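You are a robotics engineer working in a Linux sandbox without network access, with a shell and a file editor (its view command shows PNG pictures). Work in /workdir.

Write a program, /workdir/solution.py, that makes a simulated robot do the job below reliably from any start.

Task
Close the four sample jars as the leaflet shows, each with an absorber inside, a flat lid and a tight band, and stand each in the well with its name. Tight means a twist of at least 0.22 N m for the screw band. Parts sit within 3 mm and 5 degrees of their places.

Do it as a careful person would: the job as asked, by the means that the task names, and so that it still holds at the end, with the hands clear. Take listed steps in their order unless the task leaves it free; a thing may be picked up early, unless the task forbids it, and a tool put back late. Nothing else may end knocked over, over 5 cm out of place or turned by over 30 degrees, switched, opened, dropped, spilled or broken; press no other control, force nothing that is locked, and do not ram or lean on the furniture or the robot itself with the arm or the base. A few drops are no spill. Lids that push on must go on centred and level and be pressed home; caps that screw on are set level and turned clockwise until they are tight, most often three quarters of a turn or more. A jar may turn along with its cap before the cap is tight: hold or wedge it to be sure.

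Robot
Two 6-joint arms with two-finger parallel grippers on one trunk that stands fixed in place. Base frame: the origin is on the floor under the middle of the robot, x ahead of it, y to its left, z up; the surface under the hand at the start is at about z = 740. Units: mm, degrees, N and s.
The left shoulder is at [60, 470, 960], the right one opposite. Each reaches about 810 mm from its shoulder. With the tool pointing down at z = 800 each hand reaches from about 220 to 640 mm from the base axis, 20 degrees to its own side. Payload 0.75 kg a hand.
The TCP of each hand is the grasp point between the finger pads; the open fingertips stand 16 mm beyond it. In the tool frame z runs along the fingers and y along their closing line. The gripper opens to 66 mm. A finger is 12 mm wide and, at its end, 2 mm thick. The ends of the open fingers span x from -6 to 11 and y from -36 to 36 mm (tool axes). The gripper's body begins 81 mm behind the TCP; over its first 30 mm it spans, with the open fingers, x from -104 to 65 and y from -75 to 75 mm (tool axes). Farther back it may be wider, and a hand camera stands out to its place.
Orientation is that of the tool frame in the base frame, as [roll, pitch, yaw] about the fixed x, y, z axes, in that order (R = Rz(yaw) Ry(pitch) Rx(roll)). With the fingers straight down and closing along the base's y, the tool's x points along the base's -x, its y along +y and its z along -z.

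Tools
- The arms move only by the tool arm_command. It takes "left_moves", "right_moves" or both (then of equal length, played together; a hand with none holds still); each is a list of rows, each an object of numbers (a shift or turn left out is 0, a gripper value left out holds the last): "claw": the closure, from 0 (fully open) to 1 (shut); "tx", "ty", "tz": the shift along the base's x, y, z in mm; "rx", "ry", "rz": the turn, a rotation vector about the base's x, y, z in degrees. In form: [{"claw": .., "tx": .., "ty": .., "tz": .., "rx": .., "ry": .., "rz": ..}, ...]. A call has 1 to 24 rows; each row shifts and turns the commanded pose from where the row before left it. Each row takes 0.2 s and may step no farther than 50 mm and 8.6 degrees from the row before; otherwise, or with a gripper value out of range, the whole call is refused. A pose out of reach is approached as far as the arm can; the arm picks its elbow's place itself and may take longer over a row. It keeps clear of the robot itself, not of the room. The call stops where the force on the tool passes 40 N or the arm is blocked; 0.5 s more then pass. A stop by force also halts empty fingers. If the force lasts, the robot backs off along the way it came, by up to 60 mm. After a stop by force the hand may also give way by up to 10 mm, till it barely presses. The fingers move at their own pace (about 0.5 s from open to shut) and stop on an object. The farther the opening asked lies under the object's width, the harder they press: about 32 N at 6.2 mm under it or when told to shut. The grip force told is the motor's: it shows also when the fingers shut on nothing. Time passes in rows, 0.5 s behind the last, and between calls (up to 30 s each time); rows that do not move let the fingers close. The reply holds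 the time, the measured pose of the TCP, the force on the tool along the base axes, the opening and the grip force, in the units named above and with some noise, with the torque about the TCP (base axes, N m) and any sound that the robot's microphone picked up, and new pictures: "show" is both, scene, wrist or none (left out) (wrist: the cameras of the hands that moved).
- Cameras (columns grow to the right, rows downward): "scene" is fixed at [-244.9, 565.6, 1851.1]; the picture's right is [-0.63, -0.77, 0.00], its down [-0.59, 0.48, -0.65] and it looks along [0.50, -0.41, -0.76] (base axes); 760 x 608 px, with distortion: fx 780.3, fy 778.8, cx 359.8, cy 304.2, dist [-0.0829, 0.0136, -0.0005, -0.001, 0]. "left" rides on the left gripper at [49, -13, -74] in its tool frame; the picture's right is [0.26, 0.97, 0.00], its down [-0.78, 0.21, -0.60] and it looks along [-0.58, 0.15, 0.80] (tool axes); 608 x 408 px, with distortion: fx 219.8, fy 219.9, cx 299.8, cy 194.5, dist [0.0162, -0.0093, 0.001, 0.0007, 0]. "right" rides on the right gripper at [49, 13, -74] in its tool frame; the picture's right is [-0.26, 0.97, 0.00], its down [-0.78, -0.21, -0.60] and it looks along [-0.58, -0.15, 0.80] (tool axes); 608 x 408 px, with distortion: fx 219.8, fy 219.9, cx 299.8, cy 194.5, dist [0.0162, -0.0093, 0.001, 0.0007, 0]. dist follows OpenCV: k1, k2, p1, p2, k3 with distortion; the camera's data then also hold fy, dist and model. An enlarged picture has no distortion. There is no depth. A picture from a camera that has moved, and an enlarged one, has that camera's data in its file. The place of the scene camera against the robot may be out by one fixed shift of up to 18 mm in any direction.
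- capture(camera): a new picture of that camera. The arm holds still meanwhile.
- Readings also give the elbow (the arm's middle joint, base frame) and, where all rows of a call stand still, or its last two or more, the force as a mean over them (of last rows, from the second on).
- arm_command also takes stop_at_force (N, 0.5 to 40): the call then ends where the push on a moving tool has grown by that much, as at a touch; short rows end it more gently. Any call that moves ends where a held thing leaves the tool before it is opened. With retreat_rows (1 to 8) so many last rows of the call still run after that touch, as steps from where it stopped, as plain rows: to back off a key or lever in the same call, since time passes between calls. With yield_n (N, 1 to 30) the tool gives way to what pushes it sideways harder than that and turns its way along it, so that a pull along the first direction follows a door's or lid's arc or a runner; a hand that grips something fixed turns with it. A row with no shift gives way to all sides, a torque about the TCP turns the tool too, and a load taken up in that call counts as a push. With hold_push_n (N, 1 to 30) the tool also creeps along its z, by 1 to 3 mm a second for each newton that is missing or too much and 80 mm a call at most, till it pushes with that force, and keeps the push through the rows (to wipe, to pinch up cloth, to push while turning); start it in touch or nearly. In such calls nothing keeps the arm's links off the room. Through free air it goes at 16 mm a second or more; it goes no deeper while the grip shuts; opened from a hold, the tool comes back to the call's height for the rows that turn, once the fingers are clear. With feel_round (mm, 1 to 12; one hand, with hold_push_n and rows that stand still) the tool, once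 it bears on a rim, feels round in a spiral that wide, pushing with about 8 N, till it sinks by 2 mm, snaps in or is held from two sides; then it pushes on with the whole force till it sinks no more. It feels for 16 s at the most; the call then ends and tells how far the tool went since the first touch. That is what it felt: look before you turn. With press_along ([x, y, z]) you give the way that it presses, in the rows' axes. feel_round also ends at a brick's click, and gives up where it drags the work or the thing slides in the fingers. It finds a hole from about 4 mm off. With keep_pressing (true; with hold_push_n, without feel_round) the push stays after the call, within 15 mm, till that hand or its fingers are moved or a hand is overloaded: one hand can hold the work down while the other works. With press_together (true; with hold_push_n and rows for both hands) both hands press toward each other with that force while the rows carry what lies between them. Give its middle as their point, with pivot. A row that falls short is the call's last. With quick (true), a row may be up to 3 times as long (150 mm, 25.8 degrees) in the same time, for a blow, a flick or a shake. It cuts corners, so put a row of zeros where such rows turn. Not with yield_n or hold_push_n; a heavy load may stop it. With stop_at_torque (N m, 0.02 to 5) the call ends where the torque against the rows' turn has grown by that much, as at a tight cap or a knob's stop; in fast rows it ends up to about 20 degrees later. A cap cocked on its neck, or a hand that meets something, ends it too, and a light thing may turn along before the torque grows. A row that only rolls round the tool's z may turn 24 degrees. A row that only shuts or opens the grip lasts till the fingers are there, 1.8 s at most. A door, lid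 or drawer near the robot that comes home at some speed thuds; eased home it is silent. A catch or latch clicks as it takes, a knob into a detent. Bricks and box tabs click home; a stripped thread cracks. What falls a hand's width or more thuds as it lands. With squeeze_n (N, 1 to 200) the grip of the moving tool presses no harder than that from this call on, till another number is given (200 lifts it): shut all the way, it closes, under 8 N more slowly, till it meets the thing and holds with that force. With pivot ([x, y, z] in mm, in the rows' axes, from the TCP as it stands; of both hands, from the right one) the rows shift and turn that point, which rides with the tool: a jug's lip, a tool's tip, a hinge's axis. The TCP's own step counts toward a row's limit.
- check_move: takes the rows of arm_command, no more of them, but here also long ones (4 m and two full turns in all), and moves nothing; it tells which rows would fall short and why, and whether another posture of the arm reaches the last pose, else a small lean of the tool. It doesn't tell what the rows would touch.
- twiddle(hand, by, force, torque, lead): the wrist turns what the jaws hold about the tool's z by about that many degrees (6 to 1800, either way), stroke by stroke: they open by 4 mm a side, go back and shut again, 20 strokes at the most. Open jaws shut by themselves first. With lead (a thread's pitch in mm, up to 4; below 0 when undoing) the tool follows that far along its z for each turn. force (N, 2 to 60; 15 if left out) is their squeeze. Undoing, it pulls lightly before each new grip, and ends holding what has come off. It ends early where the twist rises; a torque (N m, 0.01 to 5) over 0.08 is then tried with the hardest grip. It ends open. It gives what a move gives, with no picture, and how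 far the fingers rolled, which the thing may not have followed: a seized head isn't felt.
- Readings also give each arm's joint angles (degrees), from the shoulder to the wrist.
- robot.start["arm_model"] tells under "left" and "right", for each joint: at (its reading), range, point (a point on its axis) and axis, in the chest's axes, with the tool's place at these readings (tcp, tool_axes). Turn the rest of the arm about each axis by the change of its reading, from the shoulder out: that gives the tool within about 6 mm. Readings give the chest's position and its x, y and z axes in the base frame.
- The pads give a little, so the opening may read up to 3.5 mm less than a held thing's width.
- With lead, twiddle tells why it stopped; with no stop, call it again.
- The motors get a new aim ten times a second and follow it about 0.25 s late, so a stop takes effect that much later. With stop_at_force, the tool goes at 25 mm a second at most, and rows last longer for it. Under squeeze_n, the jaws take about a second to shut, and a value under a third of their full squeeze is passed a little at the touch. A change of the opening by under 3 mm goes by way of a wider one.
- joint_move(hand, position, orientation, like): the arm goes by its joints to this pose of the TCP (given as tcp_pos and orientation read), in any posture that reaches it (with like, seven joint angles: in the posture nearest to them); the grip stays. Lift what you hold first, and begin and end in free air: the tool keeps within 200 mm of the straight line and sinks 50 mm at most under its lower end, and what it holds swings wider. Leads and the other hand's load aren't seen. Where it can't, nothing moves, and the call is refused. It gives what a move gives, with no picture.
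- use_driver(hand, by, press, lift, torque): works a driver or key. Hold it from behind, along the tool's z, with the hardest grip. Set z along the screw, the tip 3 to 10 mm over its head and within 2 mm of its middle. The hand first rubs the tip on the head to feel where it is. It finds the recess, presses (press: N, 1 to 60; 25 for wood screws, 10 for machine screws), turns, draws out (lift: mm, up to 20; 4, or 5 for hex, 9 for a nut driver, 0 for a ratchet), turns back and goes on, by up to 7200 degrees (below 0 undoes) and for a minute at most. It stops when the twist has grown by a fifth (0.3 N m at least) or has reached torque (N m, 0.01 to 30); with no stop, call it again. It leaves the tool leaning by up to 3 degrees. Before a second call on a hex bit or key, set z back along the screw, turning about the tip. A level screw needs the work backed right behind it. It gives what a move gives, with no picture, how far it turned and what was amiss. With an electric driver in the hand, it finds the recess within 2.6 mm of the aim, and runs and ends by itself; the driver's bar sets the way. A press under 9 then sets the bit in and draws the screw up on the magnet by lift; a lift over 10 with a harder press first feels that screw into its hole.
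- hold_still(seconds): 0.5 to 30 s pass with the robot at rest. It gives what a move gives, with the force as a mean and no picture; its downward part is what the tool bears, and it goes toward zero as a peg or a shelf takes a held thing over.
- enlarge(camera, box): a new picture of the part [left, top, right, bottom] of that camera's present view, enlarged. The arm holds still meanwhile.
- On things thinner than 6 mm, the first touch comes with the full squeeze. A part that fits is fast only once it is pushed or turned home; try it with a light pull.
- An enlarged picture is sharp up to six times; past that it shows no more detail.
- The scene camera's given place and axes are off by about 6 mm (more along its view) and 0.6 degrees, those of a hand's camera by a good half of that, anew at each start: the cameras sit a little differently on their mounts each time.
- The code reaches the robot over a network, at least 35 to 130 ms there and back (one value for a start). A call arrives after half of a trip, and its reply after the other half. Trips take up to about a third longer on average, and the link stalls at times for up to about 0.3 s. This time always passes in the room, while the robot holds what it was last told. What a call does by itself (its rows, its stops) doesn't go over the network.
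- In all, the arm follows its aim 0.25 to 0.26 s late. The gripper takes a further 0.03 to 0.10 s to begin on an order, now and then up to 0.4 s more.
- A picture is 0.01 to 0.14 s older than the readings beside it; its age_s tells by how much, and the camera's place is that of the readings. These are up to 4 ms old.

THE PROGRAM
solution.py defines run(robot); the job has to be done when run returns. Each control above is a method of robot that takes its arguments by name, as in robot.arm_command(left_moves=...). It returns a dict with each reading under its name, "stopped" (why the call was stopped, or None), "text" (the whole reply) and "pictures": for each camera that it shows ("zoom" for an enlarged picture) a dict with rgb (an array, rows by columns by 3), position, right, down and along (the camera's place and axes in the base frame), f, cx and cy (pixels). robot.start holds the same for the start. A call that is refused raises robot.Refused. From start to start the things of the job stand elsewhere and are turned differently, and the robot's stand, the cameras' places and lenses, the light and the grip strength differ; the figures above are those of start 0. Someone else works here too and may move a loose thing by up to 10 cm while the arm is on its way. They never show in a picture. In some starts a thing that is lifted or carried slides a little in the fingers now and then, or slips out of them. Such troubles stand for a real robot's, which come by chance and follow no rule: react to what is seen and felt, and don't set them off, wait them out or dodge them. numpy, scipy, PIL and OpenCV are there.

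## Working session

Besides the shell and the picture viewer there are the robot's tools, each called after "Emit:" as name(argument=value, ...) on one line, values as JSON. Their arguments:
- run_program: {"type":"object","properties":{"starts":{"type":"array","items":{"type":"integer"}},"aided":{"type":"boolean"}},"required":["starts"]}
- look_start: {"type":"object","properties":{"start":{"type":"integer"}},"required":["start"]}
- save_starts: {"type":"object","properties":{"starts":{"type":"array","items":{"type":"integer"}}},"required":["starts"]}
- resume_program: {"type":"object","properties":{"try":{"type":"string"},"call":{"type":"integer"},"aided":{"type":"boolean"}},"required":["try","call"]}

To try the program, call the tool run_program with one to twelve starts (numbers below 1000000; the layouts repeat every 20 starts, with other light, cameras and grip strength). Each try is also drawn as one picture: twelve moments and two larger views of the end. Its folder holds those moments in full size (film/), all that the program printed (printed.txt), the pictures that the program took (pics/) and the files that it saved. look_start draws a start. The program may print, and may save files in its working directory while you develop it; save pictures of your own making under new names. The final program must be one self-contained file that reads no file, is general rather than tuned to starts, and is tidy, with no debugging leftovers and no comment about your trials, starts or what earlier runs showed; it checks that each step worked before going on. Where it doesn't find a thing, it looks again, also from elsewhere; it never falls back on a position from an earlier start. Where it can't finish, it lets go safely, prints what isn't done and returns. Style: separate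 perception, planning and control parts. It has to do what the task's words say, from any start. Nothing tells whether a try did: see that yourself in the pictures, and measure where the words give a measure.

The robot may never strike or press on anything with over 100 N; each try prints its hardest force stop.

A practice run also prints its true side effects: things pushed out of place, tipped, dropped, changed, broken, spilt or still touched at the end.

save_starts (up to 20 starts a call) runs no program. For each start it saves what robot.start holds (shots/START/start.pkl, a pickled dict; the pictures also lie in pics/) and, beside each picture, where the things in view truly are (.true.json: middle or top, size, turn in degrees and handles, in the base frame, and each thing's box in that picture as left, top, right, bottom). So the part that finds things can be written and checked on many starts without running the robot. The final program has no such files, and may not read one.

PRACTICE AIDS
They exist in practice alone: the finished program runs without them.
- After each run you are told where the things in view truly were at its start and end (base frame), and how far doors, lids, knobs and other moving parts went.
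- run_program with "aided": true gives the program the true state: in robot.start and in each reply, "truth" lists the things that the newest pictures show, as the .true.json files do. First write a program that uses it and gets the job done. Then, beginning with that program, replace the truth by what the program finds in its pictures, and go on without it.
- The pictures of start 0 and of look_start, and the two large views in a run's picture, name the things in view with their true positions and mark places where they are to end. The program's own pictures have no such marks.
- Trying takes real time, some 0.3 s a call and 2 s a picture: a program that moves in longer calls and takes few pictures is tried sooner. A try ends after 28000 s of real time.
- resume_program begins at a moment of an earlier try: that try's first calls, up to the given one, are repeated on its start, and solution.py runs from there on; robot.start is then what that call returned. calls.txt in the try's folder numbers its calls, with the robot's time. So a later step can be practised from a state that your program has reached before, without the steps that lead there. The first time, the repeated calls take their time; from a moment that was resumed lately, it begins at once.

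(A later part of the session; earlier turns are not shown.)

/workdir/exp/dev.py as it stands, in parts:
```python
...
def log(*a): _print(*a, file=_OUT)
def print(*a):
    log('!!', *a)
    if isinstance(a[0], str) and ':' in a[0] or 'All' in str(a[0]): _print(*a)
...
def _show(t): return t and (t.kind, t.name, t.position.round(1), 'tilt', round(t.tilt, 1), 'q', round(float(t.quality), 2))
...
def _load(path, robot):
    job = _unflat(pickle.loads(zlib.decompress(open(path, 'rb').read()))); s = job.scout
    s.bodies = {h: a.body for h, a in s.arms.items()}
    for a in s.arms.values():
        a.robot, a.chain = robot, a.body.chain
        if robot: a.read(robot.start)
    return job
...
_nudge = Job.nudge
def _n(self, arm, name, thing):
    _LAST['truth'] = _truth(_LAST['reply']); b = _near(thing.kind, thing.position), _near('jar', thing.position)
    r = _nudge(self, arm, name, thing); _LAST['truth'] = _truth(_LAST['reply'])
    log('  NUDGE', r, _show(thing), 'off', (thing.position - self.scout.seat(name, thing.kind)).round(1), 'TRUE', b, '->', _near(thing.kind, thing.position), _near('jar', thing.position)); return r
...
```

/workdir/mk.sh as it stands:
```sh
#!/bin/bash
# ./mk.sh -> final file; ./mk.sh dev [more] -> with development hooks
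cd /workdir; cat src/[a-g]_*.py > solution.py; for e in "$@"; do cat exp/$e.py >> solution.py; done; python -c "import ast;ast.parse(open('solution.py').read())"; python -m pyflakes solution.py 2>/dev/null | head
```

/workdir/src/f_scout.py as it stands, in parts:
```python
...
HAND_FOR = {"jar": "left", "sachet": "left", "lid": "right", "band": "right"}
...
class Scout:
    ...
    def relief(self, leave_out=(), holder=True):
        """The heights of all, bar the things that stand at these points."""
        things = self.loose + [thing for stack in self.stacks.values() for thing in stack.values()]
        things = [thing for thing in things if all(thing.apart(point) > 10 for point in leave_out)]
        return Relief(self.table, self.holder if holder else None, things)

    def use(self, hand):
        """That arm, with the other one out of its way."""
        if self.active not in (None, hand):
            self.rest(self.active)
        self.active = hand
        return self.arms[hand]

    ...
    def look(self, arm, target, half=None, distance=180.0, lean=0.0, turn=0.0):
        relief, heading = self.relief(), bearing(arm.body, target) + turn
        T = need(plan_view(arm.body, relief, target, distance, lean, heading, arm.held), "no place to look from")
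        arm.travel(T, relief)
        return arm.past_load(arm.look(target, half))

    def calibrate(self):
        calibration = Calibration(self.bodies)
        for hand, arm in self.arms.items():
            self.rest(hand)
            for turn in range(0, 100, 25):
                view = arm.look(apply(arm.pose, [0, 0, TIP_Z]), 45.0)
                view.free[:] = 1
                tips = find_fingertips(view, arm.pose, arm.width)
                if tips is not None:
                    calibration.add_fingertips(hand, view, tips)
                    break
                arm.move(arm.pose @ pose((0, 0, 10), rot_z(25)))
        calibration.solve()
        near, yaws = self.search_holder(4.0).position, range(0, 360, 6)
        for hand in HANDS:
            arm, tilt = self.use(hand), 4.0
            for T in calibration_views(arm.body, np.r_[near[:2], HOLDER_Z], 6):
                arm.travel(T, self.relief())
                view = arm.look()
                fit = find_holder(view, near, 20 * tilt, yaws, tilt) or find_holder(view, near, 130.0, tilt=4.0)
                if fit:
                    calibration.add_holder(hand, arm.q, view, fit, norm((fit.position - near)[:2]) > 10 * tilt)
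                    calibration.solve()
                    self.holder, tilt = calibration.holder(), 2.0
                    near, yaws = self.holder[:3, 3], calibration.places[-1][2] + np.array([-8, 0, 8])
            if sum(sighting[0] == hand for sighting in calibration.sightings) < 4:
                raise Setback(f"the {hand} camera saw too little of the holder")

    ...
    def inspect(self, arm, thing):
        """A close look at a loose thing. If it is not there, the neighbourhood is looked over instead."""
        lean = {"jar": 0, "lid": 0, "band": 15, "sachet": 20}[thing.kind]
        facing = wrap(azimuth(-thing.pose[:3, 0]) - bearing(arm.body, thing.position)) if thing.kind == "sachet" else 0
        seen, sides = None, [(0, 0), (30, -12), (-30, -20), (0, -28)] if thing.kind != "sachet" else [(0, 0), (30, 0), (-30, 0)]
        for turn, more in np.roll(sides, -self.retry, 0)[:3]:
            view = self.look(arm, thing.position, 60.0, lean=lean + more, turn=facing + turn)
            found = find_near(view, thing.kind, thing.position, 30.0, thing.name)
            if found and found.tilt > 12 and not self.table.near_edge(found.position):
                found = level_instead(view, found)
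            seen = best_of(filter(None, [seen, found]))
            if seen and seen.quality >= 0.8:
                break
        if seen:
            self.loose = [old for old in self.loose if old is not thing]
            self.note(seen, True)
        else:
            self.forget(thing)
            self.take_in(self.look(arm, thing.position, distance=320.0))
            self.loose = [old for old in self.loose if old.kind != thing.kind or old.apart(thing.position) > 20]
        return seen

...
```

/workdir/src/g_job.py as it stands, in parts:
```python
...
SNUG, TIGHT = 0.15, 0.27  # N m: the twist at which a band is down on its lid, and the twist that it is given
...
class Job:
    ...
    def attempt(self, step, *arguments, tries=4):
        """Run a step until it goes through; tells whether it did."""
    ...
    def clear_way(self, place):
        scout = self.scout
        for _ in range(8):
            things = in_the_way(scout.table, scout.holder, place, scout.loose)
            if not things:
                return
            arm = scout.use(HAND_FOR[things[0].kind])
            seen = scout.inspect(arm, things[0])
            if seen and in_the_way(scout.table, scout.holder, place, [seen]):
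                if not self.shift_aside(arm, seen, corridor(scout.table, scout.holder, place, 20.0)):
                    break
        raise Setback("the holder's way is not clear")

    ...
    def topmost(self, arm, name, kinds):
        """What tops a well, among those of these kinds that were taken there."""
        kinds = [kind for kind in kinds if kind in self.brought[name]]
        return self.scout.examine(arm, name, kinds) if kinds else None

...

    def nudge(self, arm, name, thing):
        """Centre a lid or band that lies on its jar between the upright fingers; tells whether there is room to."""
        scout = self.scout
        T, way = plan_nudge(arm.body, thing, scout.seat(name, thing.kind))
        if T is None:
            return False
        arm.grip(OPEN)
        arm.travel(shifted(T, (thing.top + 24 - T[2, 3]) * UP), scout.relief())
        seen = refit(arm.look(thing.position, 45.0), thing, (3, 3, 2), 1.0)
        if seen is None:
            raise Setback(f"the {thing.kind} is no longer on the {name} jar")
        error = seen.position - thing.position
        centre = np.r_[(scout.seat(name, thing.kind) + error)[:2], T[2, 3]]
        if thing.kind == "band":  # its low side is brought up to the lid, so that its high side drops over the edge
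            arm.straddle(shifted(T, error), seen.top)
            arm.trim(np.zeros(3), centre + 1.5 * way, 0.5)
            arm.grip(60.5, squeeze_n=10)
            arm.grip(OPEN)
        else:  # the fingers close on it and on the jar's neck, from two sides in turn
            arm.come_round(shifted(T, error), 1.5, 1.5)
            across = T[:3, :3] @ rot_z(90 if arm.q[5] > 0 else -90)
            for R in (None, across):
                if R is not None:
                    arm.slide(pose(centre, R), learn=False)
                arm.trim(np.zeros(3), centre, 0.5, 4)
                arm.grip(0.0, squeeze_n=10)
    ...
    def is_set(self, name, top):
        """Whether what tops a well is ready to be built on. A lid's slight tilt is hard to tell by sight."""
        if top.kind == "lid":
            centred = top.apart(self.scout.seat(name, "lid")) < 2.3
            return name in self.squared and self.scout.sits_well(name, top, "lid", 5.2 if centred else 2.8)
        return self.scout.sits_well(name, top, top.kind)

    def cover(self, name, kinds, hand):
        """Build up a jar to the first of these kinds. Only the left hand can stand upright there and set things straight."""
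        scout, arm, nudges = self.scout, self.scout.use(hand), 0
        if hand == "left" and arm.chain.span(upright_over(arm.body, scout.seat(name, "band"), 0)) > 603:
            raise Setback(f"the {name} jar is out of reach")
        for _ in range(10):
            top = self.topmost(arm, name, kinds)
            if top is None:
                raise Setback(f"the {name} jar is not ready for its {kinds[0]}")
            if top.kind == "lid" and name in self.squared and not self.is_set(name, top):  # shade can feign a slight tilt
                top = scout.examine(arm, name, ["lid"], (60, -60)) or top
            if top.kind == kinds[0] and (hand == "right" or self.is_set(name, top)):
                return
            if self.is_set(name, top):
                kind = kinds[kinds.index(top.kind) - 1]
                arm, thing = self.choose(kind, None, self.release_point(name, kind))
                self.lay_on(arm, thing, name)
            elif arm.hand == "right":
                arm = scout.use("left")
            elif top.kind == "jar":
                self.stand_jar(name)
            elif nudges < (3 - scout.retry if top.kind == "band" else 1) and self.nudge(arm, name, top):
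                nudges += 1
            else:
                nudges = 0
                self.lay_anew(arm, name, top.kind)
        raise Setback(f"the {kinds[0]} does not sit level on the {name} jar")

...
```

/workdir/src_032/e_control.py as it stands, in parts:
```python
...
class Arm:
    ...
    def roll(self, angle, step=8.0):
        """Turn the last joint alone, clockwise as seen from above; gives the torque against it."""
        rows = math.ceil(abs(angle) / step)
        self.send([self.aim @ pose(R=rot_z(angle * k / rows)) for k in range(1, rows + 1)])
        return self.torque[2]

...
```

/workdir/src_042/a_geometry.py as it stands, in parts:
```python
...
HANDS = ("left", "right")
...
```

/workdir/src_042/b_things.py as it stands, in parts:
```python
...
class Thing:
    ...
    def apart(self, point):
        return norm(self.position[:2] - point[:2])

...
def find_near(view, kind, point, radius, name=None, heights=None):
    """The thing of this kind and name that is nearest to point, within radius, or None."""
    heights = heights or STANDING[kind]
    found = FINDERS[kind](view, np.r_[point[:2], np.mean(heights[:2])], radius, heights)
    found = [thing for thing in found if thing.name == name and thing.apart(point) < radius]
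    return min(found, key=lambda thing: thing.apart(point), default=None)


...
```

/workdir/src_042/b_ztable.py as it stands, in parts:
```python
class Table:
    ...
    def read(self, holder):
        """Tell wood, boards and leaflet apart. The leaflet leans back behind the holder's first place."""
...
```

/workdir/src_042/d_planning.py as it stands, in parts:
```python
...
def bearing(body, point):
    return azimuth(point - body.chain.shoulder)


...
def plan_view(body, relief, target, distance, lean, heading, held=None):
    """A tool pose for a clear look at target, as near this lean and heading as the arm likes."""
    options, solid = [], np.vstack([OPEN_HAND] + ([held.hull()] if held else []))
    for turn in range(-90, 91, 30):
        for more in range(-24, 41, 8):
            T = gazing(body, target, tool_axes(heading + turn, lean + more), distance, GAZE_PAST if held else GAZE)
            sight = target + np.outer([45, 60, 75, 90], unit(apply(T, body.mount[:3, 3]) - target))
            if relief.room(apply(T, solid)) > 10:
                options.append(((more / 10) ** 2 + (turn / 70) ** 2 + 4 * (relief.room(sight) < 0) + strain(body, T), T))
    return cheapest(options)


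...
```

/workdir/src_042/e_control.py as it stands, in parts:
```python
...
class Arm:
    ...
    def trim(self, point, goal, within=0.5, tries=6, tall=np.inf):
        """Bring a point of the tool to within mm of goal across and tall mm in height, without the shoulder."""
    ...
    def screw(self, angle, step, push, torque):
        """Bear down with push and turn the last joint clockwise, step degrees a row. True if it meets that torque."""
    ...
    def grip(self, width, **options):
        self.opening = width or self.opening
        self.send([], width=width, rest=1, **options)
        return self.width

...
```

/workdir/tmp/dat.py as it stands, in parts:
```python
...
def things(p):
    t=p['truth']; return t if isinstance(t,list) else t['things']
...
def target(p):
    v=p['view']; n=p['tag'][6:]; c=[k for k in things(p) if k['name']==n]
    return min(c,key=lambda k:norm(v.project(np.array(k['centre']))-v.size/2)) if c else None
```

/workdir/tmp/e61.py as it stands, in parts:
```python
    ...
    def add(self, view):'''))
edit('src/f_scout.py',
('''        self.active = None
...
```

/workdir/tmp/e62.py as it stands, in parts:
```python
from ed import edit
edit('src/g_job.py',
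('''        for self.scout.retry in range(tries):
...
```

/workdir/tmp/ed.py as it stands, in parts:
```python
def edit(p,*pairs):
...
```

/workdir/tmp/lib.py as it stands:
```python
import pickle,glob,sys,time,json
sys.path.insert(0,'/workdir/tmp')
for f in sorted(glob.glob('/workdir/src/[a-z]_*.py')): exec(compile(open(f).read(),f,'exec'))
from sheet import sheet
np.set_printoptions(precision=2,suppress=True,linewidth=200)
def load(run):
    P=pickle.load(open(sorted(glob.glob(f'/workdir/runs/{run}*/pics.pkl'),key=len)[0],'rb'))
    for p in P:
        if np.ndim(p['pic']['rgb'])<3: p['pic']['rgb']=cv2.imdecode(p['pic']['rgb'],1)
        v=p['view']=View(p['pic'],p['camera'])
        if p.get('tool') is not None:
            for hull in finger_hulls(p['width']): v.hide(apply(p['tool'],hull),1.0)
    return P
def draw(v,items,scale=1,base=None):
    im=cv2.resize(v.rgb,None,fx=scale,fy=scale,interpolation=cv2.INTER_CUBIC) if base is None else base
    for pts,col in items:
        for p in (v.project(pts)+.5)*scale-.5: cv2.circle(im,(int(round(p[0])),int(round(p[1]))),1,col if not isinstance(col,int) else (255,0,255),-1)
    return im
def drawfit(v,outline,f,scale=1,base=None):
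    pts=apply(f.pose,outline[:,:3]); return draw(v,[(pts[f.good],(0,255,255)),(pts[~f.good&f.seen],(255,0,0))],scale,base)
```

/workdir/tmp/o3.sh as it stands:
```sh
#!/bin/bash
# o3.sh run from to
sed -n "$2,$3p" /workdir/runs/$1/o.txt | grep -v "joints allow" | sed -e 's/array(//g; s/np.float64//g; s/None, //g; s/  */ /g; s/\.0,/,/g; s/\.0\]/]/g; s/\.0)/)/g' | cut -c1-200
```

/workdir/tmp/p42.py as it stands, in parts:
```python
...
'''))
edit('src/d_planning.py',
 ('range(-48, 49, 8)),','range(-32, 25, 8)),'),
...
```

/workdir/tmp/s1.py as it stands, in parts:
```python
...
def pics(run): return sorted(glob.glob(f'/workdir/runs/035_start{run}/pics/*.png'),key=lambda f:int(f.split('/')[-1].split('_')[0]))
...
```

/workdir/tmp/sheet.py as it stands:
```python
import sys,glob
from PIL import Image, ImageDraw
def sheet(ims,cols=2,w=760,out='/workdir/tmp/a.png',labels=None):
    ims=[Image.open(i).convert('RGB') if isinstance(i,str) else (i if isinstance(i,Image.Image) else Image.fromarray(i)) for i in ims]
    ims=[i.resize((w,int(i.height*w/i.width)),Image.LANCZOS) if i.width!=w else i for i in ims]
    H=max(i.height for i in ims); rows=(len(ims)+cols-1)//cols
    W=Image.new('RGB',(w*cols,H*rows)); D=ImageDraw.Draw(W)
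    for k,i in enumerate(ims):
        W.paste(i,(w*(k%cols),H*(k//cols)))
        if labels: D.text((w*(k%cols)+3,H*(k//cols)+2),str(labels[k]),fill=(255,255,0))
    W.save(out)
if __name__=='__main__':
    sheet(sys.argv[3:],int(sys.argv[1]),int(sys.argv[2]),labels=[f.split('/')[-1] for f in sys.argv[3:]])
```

```bash
cd /workdir; tmp/o3.sh 043_start157 955 1110 | grep -v "trim\|slid to\|refit None" | cut -c1-190; echo; grep -n "=====\|!!" runs/043_start163/o.txt | cut -c1-80 | head -50; cd tmp; cat > t61.py <<'E'
from lib import *
import zlib
exec(open('/workdir/exp/dev.py').read().split("import zlib\n")[1].split("_a2 = ")[0])
job=_load('/workdir/runs/043_start163/state_54.z',None); s=job.scout
h=s.relief().heights
ims=[cv2.applyColorMap(np.clip((h-735)*2.5,0,255).astype(np.uint8),cv2.COLORMAP_JET)[::-1,::-1,::-1].copy(), np.dstack([s.table.boards*255,s.table.wood*160,0*h]).astype(np.uint8)[::-1,::-1].copy()]
P=pickle.load(open('/workdir/runs/043_start163/pics.pkl','rb'))
for i in (15,28,29,31): ims.append(cv2.imdecode(P[i]['pic']['rgb'],1)); print(i,P[i]['target'])
sheet(ims,3,600)
E
python t61.py
```

```text
===== tighten ['pumpkin'] call 1236 real 1577 cpu 83
pic 209 t=2136 call=1239 tighten/cover/topmost/examine/look_in
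pic 210 t=2136 call=1240 tighten/cover/topmost/examine/glance
 holder ([365.5, 80.5, 765.8]), -86.2, 266, (0.73)) TRUE ([367, 75, 753], -87, 0)
 seated ('band', [327.6, 125.3, 818.6]), 'tilt', 9.4, 'q', 1) TRUE ([418, 124, 805], -87, 0)
 grip 66.0 -> 66.1 at [312.88 132.91 885.43] lean 15 F [ 4.9 -7.2 -5.3] q [ 55. 11. 112. -1. 39. -2.]
pic 211 t=2142 call=1244 tighten/cover/_n/nudge
 refit ('band', [327. , 125.3, 818.2]), 'tilt', 9.4, 'q', 0.97) moved [-0.6 0. -0.4] TRUE ([418, 124, 805], -87, 0)
 sink True [ 0.14 -0.63 -0.38]
 grip 60.5 -> 61.8 at [325.34 123.46 821.05] lean 0 F [-1.4 1.9 3.5] q [54. 28. 98. -1. 51. 25.]
 grip 66.0 -> 65.6 at [325.25 123.46 820.95] lean 0 F [-1.3 2.1 4.7] q [54. 28. 98. -1. 51. 25.]
 NUDGE True ('band', [327.6, 125.3, 818.6]), 'tilt', 9.4, 'q', 1) off [0.7 0.8 2.8] TRUE (([418, 124, 805], -87, 0), ([329, 119, 779], 46, 0)) -> ([418, 124, 805], -87, 0) ([329, 119, 779], 
pic 212 t=2177 call=1266 tighten/cover/topmost/examine/look_in
pic 213 t=2177 call=1267 tighten/cover/topmost/examine/glance
 holder ([365.7, 80.8, 765.5]), -86.3, 286, (0.78)) TRUE ([367, 75, 753], -87, 0)
 seated ('band', [327.8, 125.6, 818.6]), 'tilt', 9.4, 'q', 1) TRUE ([418, 124, 805], -87, 0)
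 grip 66.0 -> 65.6 at [315.5 133.2 886.43] lean 15 F [ 9. -10.5 -2.2] q [ 54. 12. 111. -1. 39. -2.]
pic 214 t=2182 call=1271 tighten/cover/_n/nudge
 refit ('band', [326.9, 125.4, 818.4]), 'tilt', 9.4, 'q', 0.97) moved [-0.9 -0.2 -0.2] TRUE ([418, 124, 805], -87, 0)
 sink True [ 0.87 -0.77 -0.56]
 grip 60.5 -> 61.2 at [325.01 124.36 822.54] lean 1 F [-5.8 6.4 1. ] q [54. 28. 97. -1. 52. 26.]
 grip 66.0 -> 66.1 at [325.12 124.37 822.52] lean 1 F [-2.4 2.1 2.3] q [54. 28. 97. -1. 52. 26.]
 NUDGE True ('band', [327.8, 125.6, 818.6]), 'tilt', 9.4, 'q', 1) off [0.5 0.8 3.1] TRUE (([418, 124, 805], -87, 0), ([329, 119, 779], 46, 0)) -> ([418, 124, 805], -87, 0) ([329, 119, 779], 
pic 215 t=2229 call=1300 tighten/cover/topmost/examine/look_in
pic 216 t=2229 call=1301 tighten/cover/topmost/examine/glance
 holder ([365.7, 80.9, 765.5]), -86.3, 288, (0.78)) TRUE ([367, 75, 753], -87, 0)
 seated ('band', [327.9, 125.6, 818.5]), 'tilt', 9.4, 'q', 0.99) TRUE ([418, 124, 805], -87, 0)
 grip 66.0 -> 66.1 at [314.96 132.22 885.61] lean 15 F [ 7.6 -11.2 -2.5] q [ 54. 12. 111. -1. 39. -2.]
pic 217 t=2234 call=1305 tighten/cover/_n/nudge
 refit ('band', [326.9, 125.5, 818.3]), 'tilt', 9.4, 'q', 0.94) moved [-0.9 -0.1 -0.2] TRUE ([418, 124, 805], -87, 0)
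 sink True [ 0.09 -0.91 0.24]
 grip 60.5 -> 61.7 at [326.27 123.61 820.86] lean 1 F [ 2.6 -2.5 2.7] q [54. 28. 99. -1. 50. 27.]
 grip 66.0 -> 65.9 at [326.06 123.8 820.78] lean 1 F [-3.6 5.5 1.3] q [54. 28. 99. -1. 50. 27.]
 NUDGE True ('band', [327.9, 125.6, 818.5]), 'tilt', 9.4, 'q', 0.99) off [0.5 0.6 3. ] TRUE (([418, 124, 805], -87, 0), ([329, 119, 779], 46, 0)) -> ([418, 124, 805], -87, 0) ([329, 119, 779
pic 218 t=2276 call=1331 tighten/cover/topmost/examine/look_in
pic 219 t=2276 call=1332 tighten/cover/topmost/examine/glance
 holder ([365.8, 80.8, 765.7]), -86.3, 279, (0.76)) TRUE ([367, 75, 753], -87, 0)
 seated ('band', [327.9, 125.6, 818.6]), 'tilt', 9.4, 'q', 0.99) TRUE ([418, 124, 805], -87, 0)
pic 220 t=2282 call=1335 tighten/cover/lay_anew/lay_on/pick
 refit ('band', [327.6, 125.5, 818.5]), 'tilt', 9.3, 'q', 0.86) moved [-0.3 -0.1 -0.1] TRUE ([418, 124, 805], -87, 0)
 sink True [ 1.1 -0.4 -1.71]
 grip 0.0 -> 57.1 at [327.2 123.55 826.41] lean 7 F [-7.1 6.2 1.2] q [ 51. 26. 100. 8. 48. -63.]
pic 221 t=2315 call=1354 tighten/cover/lay_anew/lay_on/examine/look_in
pic 222 t=2315 call=1355 tighten/cover/lay_anew/lay_on/examine/glance
 holder ([364.8, 80.8, 765.8]), -86.1, 161, (0.64)) TRUE ([367, 75, 753], -87, 0)
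pic 223 t=2318 call=1357 tighten/cover/lay_anew/lay_on/examine/look_at_holder
 holder None TRUE ([367, 75, 753], -87, 0)
pic 224 t=2322 call=1359 tighten/cover/lay_anew/lay_on/examine/look_at_holder
 holder None TRUE ([367, 75, 753], -87, 0)
pic 225 t=2328 call=1361 tighten/cover/lay_anew/lay_on/examine/look_at_holder
 holder ([365.2, 81.1, 766.5]), -85.9, 185, (0.73)) TRUE ([367, 75, 753], -87, 0)
pic 226 t=2332 call=1363 tighten/cover/lay_anew/lay_on/examine/look_in
pic 227 t=2332 call=1364 tighten/cover/lay_anew/lay_on/examine/glance
 holder None TRUE ([367, 75, 753], -87, 0)
pic 228 t=2337 call=1366 tighten/cover/lay_anew/lay_on/examine/look_in
pic 229 t=2337 call=1367 tighten/cover/lay_anew/lay_on/examine/glance
 holder None TRUE ([367, 75, 753], -87, 0)
!! Setback: the pumpkin jar is not ready for its band.
pic 230 t=2347 call=1371 recover/put_aside/bring_over/check_hold
 held ('band', [474.8, 289.2, 800.9]), 'tilt', 1.6, 'q', 0.86) in tool [3. 0. 7.62] w 55.5
 RELEASE left band [468.18, 292.03, 773.48] tilt 4.7 TRUE ([417, 124, 805], -87, 0) ([477, 284, 812], 21, 0) [-60, -160, -7]
 grip 63.8 -> 63.5 at [462.96 296.11 770.78] lean 1 F [ 7. -3.3 11. ] q [24. 34. 99. 0. 44. 4.]
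pic 231 t=2376 call=1383 tighten/cover/topmost/examine/look_in
pic 232 t=2376 call=1384 tighten/cover/topmost/examine/glance
 holder ([365.9, 80.8, 765.8]), -86.3, 264, (0.77)) TRUE ([367, 75, 753], -87, 0)
pic 233 t=2383 call=1386 tighten/cover/topmost/examine/look_at_holder
 holder ([365.2, 81.2, 765.6]), -86.2, 287, (0.77)) TRUE ([367, 75, 753], -87, 0)
pic 234 t=2386 call=1388 tighten/cover/topmost/examine/look_in
pic 235 t=2386 call=1389 tighten/cover/topmost/examine/glance
 holder ([365.6, 80.7, 765.1]), -86.3, 181, (0.67)) TRUE ([367, 75, 753], -87, 0)
pic 236 t=2395 call=1391 tighten/cover/topmost/examine/look_in
pic 237 t=2395 call=1392 tighten/cover/topmost/examine/glance
 holder ([365.8, 80.4, 765.8]), -86.3, 277, (0.71)) TRUE ([367, 75, 753], -87, 0)
!! Setback: the pumpkin jar is not ready for its band.
 grip 63.8 -> 63.8 at [325.13 136.45 887.13] lean 15 F [ 5.2 -8.2 -2.3] q [ 48. 15. 106. 14. 47. -62.]
pic 238 t=2406 call=1396 tighten/cover/topmost/examine/look_in
pic 239 t=2406 call=1397 tighten/cover/topmost/examine/glance
 holder ([365.6, 80.7, 765.5]), -86.4, 263, (0.77)) TRUE ([367, 75, 753], -87, 0)
pic 240 t=2412 call=1399 tighten/cover/topmost/examine/look_at_holder
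 holder ([365.1, 81.3, 765.4]), -86.2, 283, (0.75)) TRUE ([367, 75, 753], -87, 0)
pic 241 t=2415 call=1401 tighten/cover/topmost/examine/look_in
pic 242 t=2415 call=1402 tighten/cover/topmost/examine/glance
 holder ([365.5, 80.7, 765. ]), -86.3, 172, (0.64)) TRUE ([367, 75, 753], -87, 0)
pic 243 t=2425 call=1404 tighten/cover/topmost/examine/look_in
pic 244 t=2425 call=1405 tighten/cover/topmost/examine/glance
 holder ([365.8, 80.4, 766.2]), -86.1, 294, (0.75)) TRUE ([367, 75, 753], -87, 0)
!! Setback: the pumpkin jar is not ready for its band.
 grip 63.8 -> 63.8 at [325.39 137.43 887.26] lean 15 F [ 7.3 -8.4 -2. ] q [ 48. 15. 106. 14. 47. -62.]
pic 245 t=2436 call=1409 tighten/cover/topmost/examine/look_in
pic 246 t=2436 call=1410 tighten/cover/topmost/examine/glance
 holder ([365.4, 80.6, 765.6]), -86.3, 262, (0.77)) TRUE ([367, 75, 753], -87, 0)
pic 247 t=2441 call=1412 tighten/cover/topmost/examine/look_at_holder
 holder ([365.1, 81.2, 765.3]), -86.2, 279, (0.75)) TRUE ([367, 75, 753], -87, 0)
pic 248 t=2444 call=1414 tighten/cover/topmost/examine/look_in
pic 249 t=2444 call=1415 tighten/cover/topmost/examine/glance
 holder ([365.7, 80.5, 764.9]), -86.3, 179, (0.66)) TRUE ([367, 75, 753], -87, 0)
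pic 250 t=2454 call=1417 tighten/cover/topmost/examine/look_in
pic 251 t=2454 call=1418 tighten/cover/topmost/examine/glance
 holder ([365.5, 80.5, 766.3]), -86.1, 272, (0.69)) TRUE ([367, 75, 753], -87, 0)
!! Setback: the pumpkin jar is not ready for its band.
 grip 63.8 -> 63.8 at [326.38 136.7 888.13] lean 15 F [ 4.7 -6.6 -2.5] q [ 47. 15. 106. 14. 47. -63.]
===== return_holder [] call 1420 real 1829 cpu 131
pic 252 t=2465 call=1422 return_holder/look_at_holder

1:===== calibrate [] call 0 real 0 cpu 1
18:===== survey [] call 34 real 57 cpu 7
92:===== fetch_holder [] call 54 real 209 cpu 33
118:!! Setback: no place to look from.
126:!! Setback: no place to look from.
130:!! Setback: no place to look from.
134:!! Setback: no place to look from.
148:!! Setback: no place to look from.
157:!! Setback: no place to look from.
161:!! Setback: no place to look from.
163:===== <lambda> [] call 138 real 335 cpu 47
166:===== stand_jar ['beet'] call 141 real 338 cpu 47
194:===== stand_jar ['spinach'] call 192 real 391 cpu 48
229:===== stand_jar ['pumpkin'] call 237 real 455 cpu 53
257:===== stand_jar ['tomato'] call 280 real 504 cpu 54
285:===== <lambda> [] call 316 real 542 cpu 56
288:===== add_sachet ['beet'] call 318 real 544 cpu 56
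306:===== add_sachet ['spinach'] call 343 real 572 cpu 57
324:===== add_sachet ['pumpkin'] call 367 real 599 cpu 58
342:===== add_sachet ['tomato'] call 394 real 632 cpu 59
360:===== <lambda> [] call 422 real 666 cpu 60
363:===== add_lid ['spinach'] call 425 real 671 cpu 60
364:!! Setback: no place to look from.
366:!! Setback: no place to look from.
368:!! Setback: no place to look from.
370:!! Setback: no place to look from.
372:===== add_lid ['tomato'] call 433 real 678 cpu 60
510:!! Setback: the lid is no longer where it was.
577:!! Setback: the lid is no longer where it was.
671:!! Setback: the lid is no longer where it was.
1131:!! Setback: no lid is to be had.
1133:===== add_lid ['beet'] call 1308 real 1759 cpu 222
1692:!! Setback: no lid is to be had.
1694:===== add_lid ['pumpkin'] call 2059 real 2486 cpu 317
2255:!! Setback: no lid is to be had.
2257:===== <lambda> [] call 2813 real 3302 cpu 419
2260:===== <lambda> [] call 2817 real 3307 cpu 419
2263:===== <lambda> [] call 2820 real 3312 cpu 420
2266:===== return_holder [] call 2823 real 3316 cpu 420
2269:===== rest ['left'] call 2825 real 3317 cpu 420
2270:===== rest ['right'] call 2826 real 3319 cpu 420
2271:!! Not done: the spinach jar has no lid; the tomato jar has no lid; the bee
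15 [310.  90. 750.]
28 [399.56 235.14 764.67]
29 [399.56 235.14 764.67]
31 [399.56 235.14 764.67]
```

View /workdir/tmp/a.png

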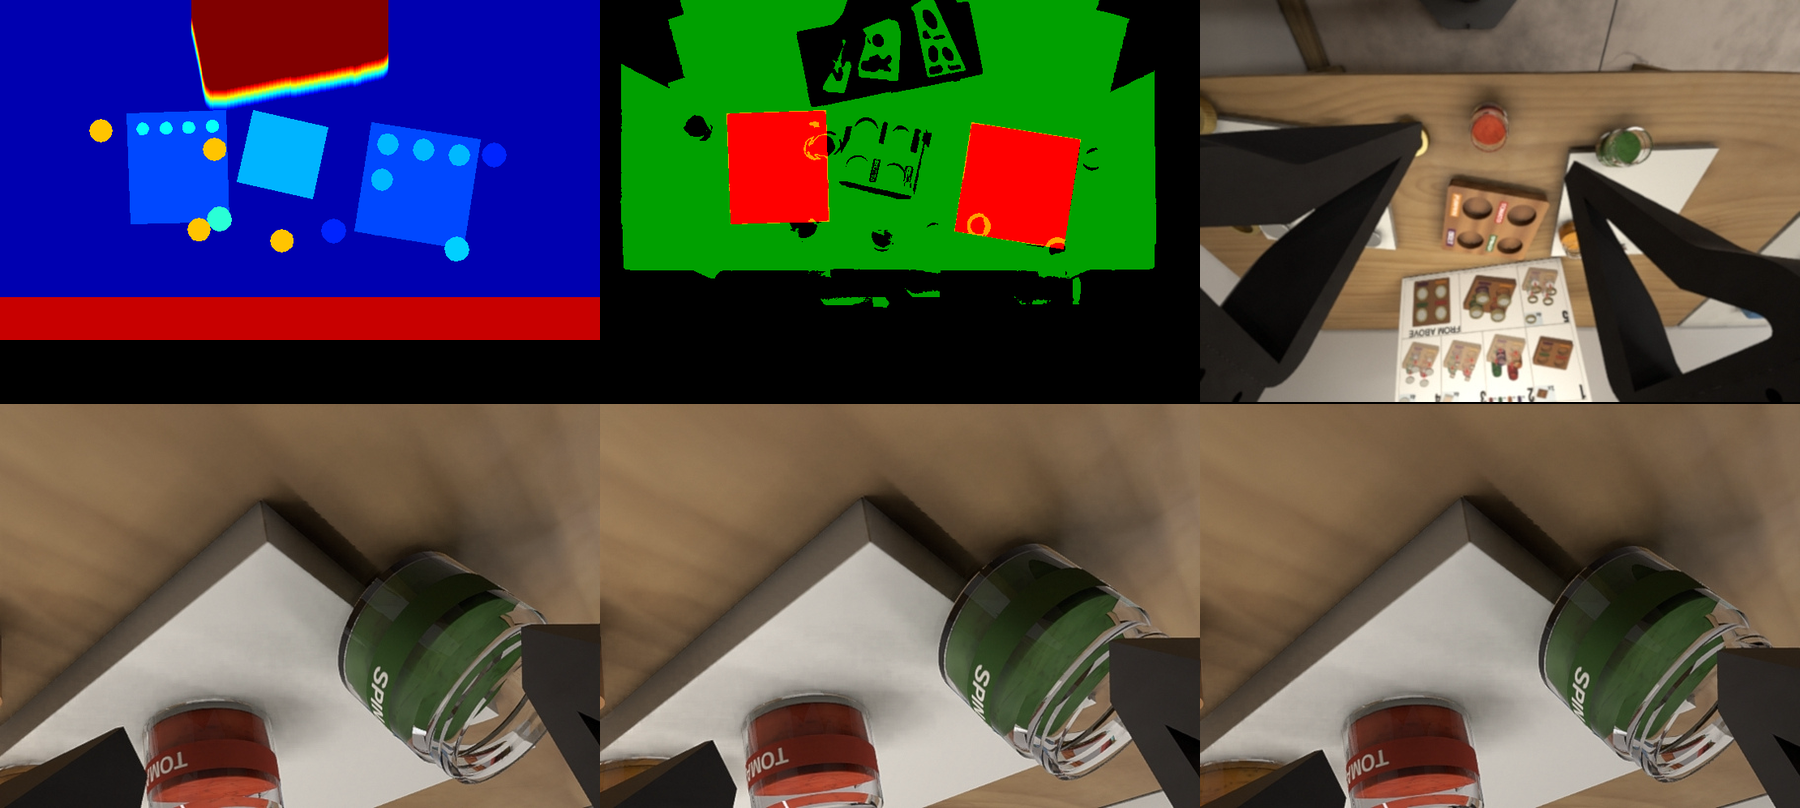

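```bash
cd /workdir; ls exp; tail -30 $(ls -t exp/*.py | grep -v dev.py | head -1); for d in runs/04[0-3]_*; do grep -h "NUDGE .*'band'\|lay_anew.*pick$\|===== tighten\|^!! Setback" $d/o.txt | awk -v d=$d '/===== tighten/{if(s!="")print d,s; s=""; next} /NUDGE/{match($0,/.tilt., [0-9.]+/); t=substr($0,RSTART+8,RLENGTH-8); match($0,/off \[[^]]*\]/); s=s" N"substr($2,1,1) t substr($0,RSTART+4,RLENGTH-4); next} /tighten.*lay_anew/{s=s" ANEW"} /Setback/{if(s!="")s=s" !"} END{if(s!="")print d,s}'; done | sed 's/  */ /g' | cut -c6-220
```

```text
base.py
common.py
dev.py
e1.py
e10.py
e11.py
e12.py
e13.py
e14.py
e15.py
e16.py
e17.py
e18.py
e19.py
e2.py
e20.py
e21.py
e22.py
e23.py
e24.py
e25.py
e3.py
e4.py
e5.py
e6.py
e7.py
e8.py
e9.py
fit.py
inj.py
vis.py

_place = Arm.place; _OFF = {'lid': [3, 5, 7, 4], 'band': [2, 3, 4.5, 2.5]}; _RNG = np.random.default_rng()
def _p(self, T, point):
    if self.hand == 'right' and _OFF[self.held.kind]:
        off = rot_z(_RNG.uniform(0, 360)) @ [_OFF[self.held.kind].pop(0), 0, 0]; log('  INJECT', off); T = shifted(T, off)
    _place(self, T, point)
Arm.place = _p
040_start120 NF23.1[0.2 6.5 1.9] ANEW
040_start122 NT7.7[-0.9 -3.7 3.5]
040_start124 NT9.1[-0.1 1.3 2.9]
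040_start125 NT7.2[2.7 0.3 5.1]
040_start131 NT7.9[0.4 1. 3.1] ! ! ! !
040_start132 NT8.2[-1.1 -2.3 3.8]
040_start134 NT0.2[1.4 1.7 3.4] NT0.2[-1.2 -1. 4.3] NT0.2[-0.9 -0.2 4.9] ANEW ! ! ! ! !
040_start138 NT8.9[-1.1 2. 2. ]
040_start138 NT8.4[-2.9 -1.3 5.6]
041_start127 NT9.0[1.8 0.7 0.8]
041_start128 NT8.8[1.8 0.9 3.1]
041_start135 NT9.2[ 1.1 -0.3 2.8] ! ! ! !
041_start139 NT9.0[1.2 1.1 3. ]
041_start142 NT9.2[1.5 2.6 1.9]
041_start142 NT9.0[0.1 0.5 2.7] NT9.2[0.1 0.5 2.7] NT8.3[0.4 0.7 2.4]
041_start154 NT9.0[-0.4 0.8 1.8] NT8.9[-0.3 0.7 1.7]
042_start147 NT9.3[2.2 0.7 1.9]
042_start147 NT6.8[-0.1 -3.2 1.6]
042_start148 NT7.8[0.1 0.2 3. ] NT8.0[0.2 0.2 2.7] NT7.8[0.1 0.2 3.1] ANEW
042_start148 NT9.2[0.7 1.3 4.2]
042_start149 NT8.0[1.1 1.4 2.7]
043_start157 NT9.6[-1.8 -2.5 2.2]
043_start157 NT9.4[0.7 0.8 2.8] NT9.4[0.5 0.8 3.1] NT9.4[0.5 0.6 3. ] ANEW ! ! ! !
043_start171 NF22.1[-0.6 6.4 1.8] ANEW NT7.7[ 2.6 -0.6 2.5]
```

```bash
cd /workdir; cp -r src src_043; cd tmp; python - <<'E'
from ed import edit
edit('src/d_planning.py',
('''        for more in range(-24, 41, 8):
''','''        for more in range(-24, 61 - min(int(lean), 20), 8):
'''))
edit('src/f_scout.py',
(('        for turn, more in np.roll(sides','            if found and found.tilt > 12'),'''        for turn, more in np.roll(sides, -self.retry, 0)[:3]:
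            if not self.can_see(arm, thing.position, lean + more, facing + turn):
                continue
            view = self.look(arm, thing.position, 60.0, lean=lean + more, turn=facing + turn)
            found = find_near(view, thing.kind, thing.position, 30.0, thing.name)
'''),
('''    def calibrate(self):''','''    def can_see(self, arm, target, lean, turn):
        """Whether this hand has a place for a close look at target."""
        return np.isfinite(plan_view(arm.body, self.relief(), target, 180.0, lean, bearing(arm.body, target) + turn)[0])

    def nearest_hand(self, thing):
        """The hand that handles things of this kind, unless this one is far from it."""
        return min(HANDS, key=lambda hand: thing.apart(self.arms[hand].chain.shoulder) - 200 * (hand == HAND_FOR[thing.kind]))

    def calibrate(self):'''))
edit('src/g_job.py',
('''            arm = scout.use(HAND_FOR[things[0].kind])
''','''            arm = scout.use(scout.nearest_hand(things[0]))
'''),
('''    def nudge(self, arm, name, thing):
        """Centre a lid or band that lies on its jar between the upright fingers; tells whether there is room to."""''',
'''    def nudge(self, arm, name, thing, firm):
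        """Centre a lid or band that lies on its jar between the upright fingers; tells whether there is room to."""'''),
('''            arm.trim(np.zeros(3), centre + 1.5 * way, 0.5)
            arm.grip(60.5, squeeze_n=10)
''','''            arm.trim(np.zeros(3), centre + (0.0 if firm else 1.5) * way, 0.5)
            if firm:  # it is wedged: the flat pads force it level, and a turn back frees its thread
                arm.grip(0.0, squeeze_n=200)
                arm.screw(-48.0, -6.0, 5.0, SNUG)
            else:
                arm.grip(60.5, squeeze_n=10)
'''),
('''self.nudge(arm, name, top):''','''self.nudge(arm, name, top, nudges > 0):'''))
edit('exp/dev.py',("def _n(self, arm, name, thing):","def _n(self, arm, name, thing, firm):"),("r = _nudge(self, arm, name, thing);","r = _nudge(self, arm, name, thing, firm);"))
E
cd ..; grep -n "_load" exp/e2[345].py | head -5; cat exp/e25.py | head -30; grep -n "^123[4-8]\b" runs/043_start157/calls.txt | cut -c1-150; sed -n 1,3p runs/043_start157/calls.txt | cut -c1-200
```

```text
def _run(robot):
    job = Job(robot); s = job.scout
    s.rest('left'); arm = s.arms['right']; s.rest('right')
    p = np.array([400, 70, 900.0]); T = pose(p, tool_axes(bearing(arm.body, p), 28)); T = drawn_in(arm.body, T, 585); r = unit((p - arm.chain.shoulder) * [1, 1, 0])
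    def step(mode, change):
        a = arm.chain.inverse(arm.aim); rows = 6; p0 = arm.pose[:3, 3].copy(); want = arm.slopes(np.zeros(3)) @ change
        qs = [a + change * min(1, k / 4) for k in range(1, rows + 1)]
        if mode == 'roll': qs = [q + np.eye(6)[5] * 2.0 * (-1) ** k for k, q in enumerate(qs)] + [qs[-1]]
        if mode == 'yaw': qs = [q + np.eye(6)[0] * 0.1 * (-1) ** k for k, q in enumerate(qs)] + [qs[-1]]
        if mode == 'joint':
            arm.aim = arm.chain.forward(qs[-1]); arm.read(robot.joint_move(hand='right', position=arm.aim[:3, 3].tolist(), orientation=to_rpy(arm.aim[:3, :3]).tolist(), like=np.insert(arm.q, 2, 0).tolist()))
        else: arm.send([arm.chain.forward(q) for q in qs])
        d = arm.pose[:3, 3] - p0
        return d @ r, d[2], want @ r, want[2]
    for mode in ('plain', 'roll', 'yaw', 'joint'):
        arm.move(shifted(T, 16 * UP)); arm.slide(T, step=4.0); arm.settle(); log(mode)
        R = np.array([step(mode, np.array([0, 0, d, 0, -d, 0])) for d in [0.3] * 5 + [-0.3] * 6 + [0.3] * 5]); log('  elbow want', R[0, 2:], '\n   dz', R[:, 1].round(1), '\n   dr', R[:, 0].round(1))
        R = np.array([step(mode, np.array([0, 0, 0, 0, d, 0])) for d in [0.15] * 6 + [-0.15] * 8]); log('  wrist want', R[0, 2:], '\n   dz', R[:, 1].round(1), '\n   dr', R[:, 0].round(1))
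1234:1234 2128.0 s arm_command
1235:1235 2129.5 s arm_command
1236:1236 2129.6 s enlarge
1237:1237 2131.2 s arm_command
1238:1238 2136.5 s arm_command
1 0.9 s joint_move
2 3.4 s arm_command
3 3.5 s enlarge
```

```bash
cd /workdir; grep -ln "_load" exp/*.py; cat > exp/e26.py <<'E'

def _run(robot):
    job = _load('/workdir/runs/043_start157/state_1236.z', robot); s = job.scout; arm = s.use('left'); name = 'pumpkin'
    top = job.topmost(arm, name, ['band', 'lid', 'jar'])
    for firm in (False, True, True, True):
        if job.is_set(name, top): break
        job.attempt(job.nudge, arm, name, top, firm, tries=1)
        top = job.topmost(arm, name, ['band', 'lid', 'jar'])
    log('RESULT', _show(top))
E
./mk.sh dev e26
```

```text
exp/dev.py
```

Emit:
resume_program(try="043_start157", call=1235, aided=true)

```text
start 157: the program ran to its end; ended at 2234 s after 65 calls; force stops 0; side effects: none; picture: runs/044_start157/film.png
truly, at the start (base frame, mm): jar holder middle [509.0, 33.0, 753.0], turned -87.0 degrees; tomato jar middle [542.0, 318.0, 784.0], turned 126.0 degrees; small absorber sachet middle [621.0, 456.0, 760.0], turned -90.0 degrees; flat lid middle [450.0, -136.0, 766.0], turned -85.0 degrees; spinach jar middle [678.0, 423.0, 777.0], turned -81.0 degrees; small absorber sachet middle [621.0, 400.0, 760.0], turned -90.0 degrees; flat lid middle [539.0, -128.0, 766.0], turned -85.0 degrees; pumpkin jar middle [468.0, 447.0, 784.0], turned 91.0 degrees; small absorber sachet middle [622.0, 344.0, 760.0], turned -90.0 degrees; flat lid middle [547.0, -216.0, 766.0], turned -85.0 degrees; beet jar middle [323.0, 129.0, 769.0], turned 12.0 degrees; small absorber sachet middle [622.0, 288.0, 760.0], turned -90.0 degrees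; flat lid middle [555.0, -305.0, 766.0], turned -85.0 degrees; screw band middle [323.0, 27.0, 747.0], turned 26.0 degrees; screw band middle [329.0, -275.0, 762.0], turned -156.0 degrees; screw band middle [339.0, -94.0, 760.0], turned -51.0 degrees
truly, at the end (base frame, mm): jar holder middle [367.0, 75.0, 753.0], turned -87.0 degrees; tomato jar middle [418.0, 124.0, 779.0], turned 80.0 degrees; flat lid middle [335.0, 26.0, 807.0], turned -103.0 degrees; spinach jar middle [423.0, 32.0, 779.0], turned -56.0 degrees; flat lid middle [418.0, 125.0, 807.0], turned -117.0 degrees; pumpkin jar middle [329.0, 120.0, 779.0], turned 47.0 degrees; flat lid middle [329.0, 120.0, 807.0], turned -68.0 degrees; beet jar middle [335.0, 27.0, 779.0], turned -36.0 degrees; flat lid middle [423.0, 32.0, 807.0], turned -60.0 degrees; screw band middle [418.0, 124.0, 805.0], turned -87.0 degrees; screw band middle [423.0, 32.0, 805.0], turned 132.0 degrees; screw band middle [335.0, 27.0, 805.0], turned -130.0 degrees; screw band middle [329.0, 120.0, 809.0], turned 67.0 degrees; jar board middle [521.0, 372.0, 747.0], turned -89.0 degrees; lid board middle [459.0, -224.0, 752.0], turned -85.0 degrees
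```

```bash
cd /workdir; tmp/o3.sh 044_start157 1 100 | grep -v "slid to\|holder"
```

```text
pic 0 t=2136 call=3 topmost/examine/look_in
pic 1 t=2136 call=4 _run_code/topmost/examine/glance
 seated ('band', [327.8, 125.6, 818.5]), 'tilt', 9.3, 'q', 1) TRUE ([418, 124, 805], -87, 0)
===== _n ['pumpkin'] call 4 real 1197 cpu 2
 grip 66.0 -> 66.2 at [313.49 133.03 885.62] lean 15 F [ 8.7 -10.9 -2.4] q [ 55. 11. 112. -1. 39. -2.]
pic 2 t=2142 call=8 _n/nudge
 refit ('band', [327. , 125.2, 818.3]), 'tilt', 9.4, 'q', 0.96) moved [-0.8 -0.4 -0.2] TRUE ([418, 124, 805], -87, 0)
 trim [0.27 0.55 0.17] F [ 5.5 -6.4 0.3]
 trim [0.27 0.55 0. ] F [ 5.5 -6.4 0.3]
 trim [-0.11 0.77 -0.94] F [-1. 1.5 3.6]
 trim [-0.46 -0.32 -1.24] F [ 4.3 -4.1 2.8]
 trim [-0.77 -0.12 0. ] F [-1.4 4.4 3. ]
 trim [-0.65 -0.41 0. ] F [-1.7 1.4 3.7]
 trim [-0.58 0.49 -1.15] F [-5.2 5.3 0.8]
 trim [ 0.04 -0.19 0. ] F [-0.9 1. 3.7]
 trim [ 0.36 -0.58 0. ] F [ 1.5 -2.2 4.9]
 trim [ 0.56 -0.67 0. ] F [ 0.6 -1. 4.9]
 sink True [ 0.66 -0.56 0.38]
 trim [-0.17 0.62 -0.28] F [-1.8 2.3 2.3]
 trim [-0.1 0. -1.7] F [-1.4 0.1 3.3]
 grip 60.5 -> 61.7 at [326.07 123.19 821.09] lean 1 F [-4.5 4.9 2.8] q [54. 28. 98. -1. 50. 27.]
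 grip 66.0 -> 66.2 at [326.18 123.21 821. ] lean 0 F [-4.6 6.1 1.1] q [54. 28. 98. -1. 51. 27.]
 NUDGE True ('band', [327.8, 125.6, 818.5]), 'tilt', 9.3, 'q', 1) off [0.6 0.7 2.9] TRUE (([418, 124, 805], -87, 0), ([329, 119, 779], 46, 0)) -> ([418, 124, 805], -87, 0) ([329, 119, 779], 46, 0)
pic 3 t=2184 call=34 topmost/examine/look_in
pic 4 t=2184 call=35 _run_code/topmost/examine/glance
 seated ('band', [327.9, 125.6, 818.8]), 'tilt', 9.3, 'q', 1) TRUE ([418, 124, 805], -87, 0)
===== _n ['pumpkin'] call 35 real 1220 cpu 3
 grip 66.0 -> 66.2 at [314.43 132.41 885.68] lean 15 F [ 7.1 -10.7 -2.5] q [ 54. 12. 111. -1. 40. -3.]
pic 5 t=2190 call=39 _n/nudge
 refit ('band', [327.2, 125.5, 818.2]), 'tilt', 9.4, 'q', 0.97) moved [-0.7 -0.1 -0.6] TRUE ([418, 124, 805], -87, 0)
 trim [0.14 0.05 1.52] F [0.1 0.9 0. ]
 trim [0.14 0.05 0. ] F [0.1 0.9 0. ]
 trim [-0.67 0.54 -0.92] F [-1.6 3.1 3. ]
 trim [-0.54 0.06 0. ] F [-1.3 2.9 4.6]
 trim [-0.05 0.07 0. ] F [-1.9 1.3 4.3]
 trim [ 0.07 -0.22 0. ] F [-1.2 3.2 4.8]
 trim [ 0.59 -0.6 0. ] F [-2. 0.3 4.5]
 trim [-0.35 0.78 -2.18] F [-0.3 1.3 3.3]
 trim [-0.12 0.09 0. ] F [ 1.1 -0.8 4.8]
 trim [-0.1 0.11 0. ] F [-1.5 1.6 5. ]
 trim [ 0.5 -0.28 0. ] F [0.4 0.9 5. ]
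 sink True [ 0.41 -0.47 0.03]
 trim [ 0.41 -0.47 0.03] F [ 0.1 -0.4 5.3]
 trim [-0.34 0.01 -2.52] F [-1.1 1.7 3.2]
 grip 0.0 -> 58.3 at [326.4 124.98 820.15] lean 0 F [-1.2 1.3 4.3] q [54. 28. 98. -1. 51. 27.]
 screw (-48, -6, 5, 0.15) False q5 75.0 [327. 123.9 819.8] F [-4. 4. 10.] M -0.12 w 58.3 (805, -87) (779, 48)
 grip 66.0 -> 66.1 at [326.4 124.99 815.78] lean 0 F [1.2 0.1 4. ] q [54. 28. 98. -1. 50. 75.]
 NUDGE True ('band', [327.9, 125.6, 818.8]), 'tilt', 9.3, 'q', 1) off [0.5 0.7 3. ] TRUE (([418, 124, 805], -87, 0), ([329, 119, 779], 46, 0)) -> ([418, 124, 805], -87, 0) ([329, 121, 781], 47, 4)
pic 6 t=2233 call=64 topmost/examine/look_in
pic 7 t=2233 call=65 _run_code/topmost/examine/glance
 seated ('band', [326.4, 125. , 816. ]), 'tilt', 0.2, 'q', 0.99) TRUE ([418, 124, 805], -87, 0)
RESULT ('band', [326.4, 125. , 816. ]), 'tilt', 0.2, 'q', 0.99)
end real 1250 cpu 4 calls 65 pics 8
```

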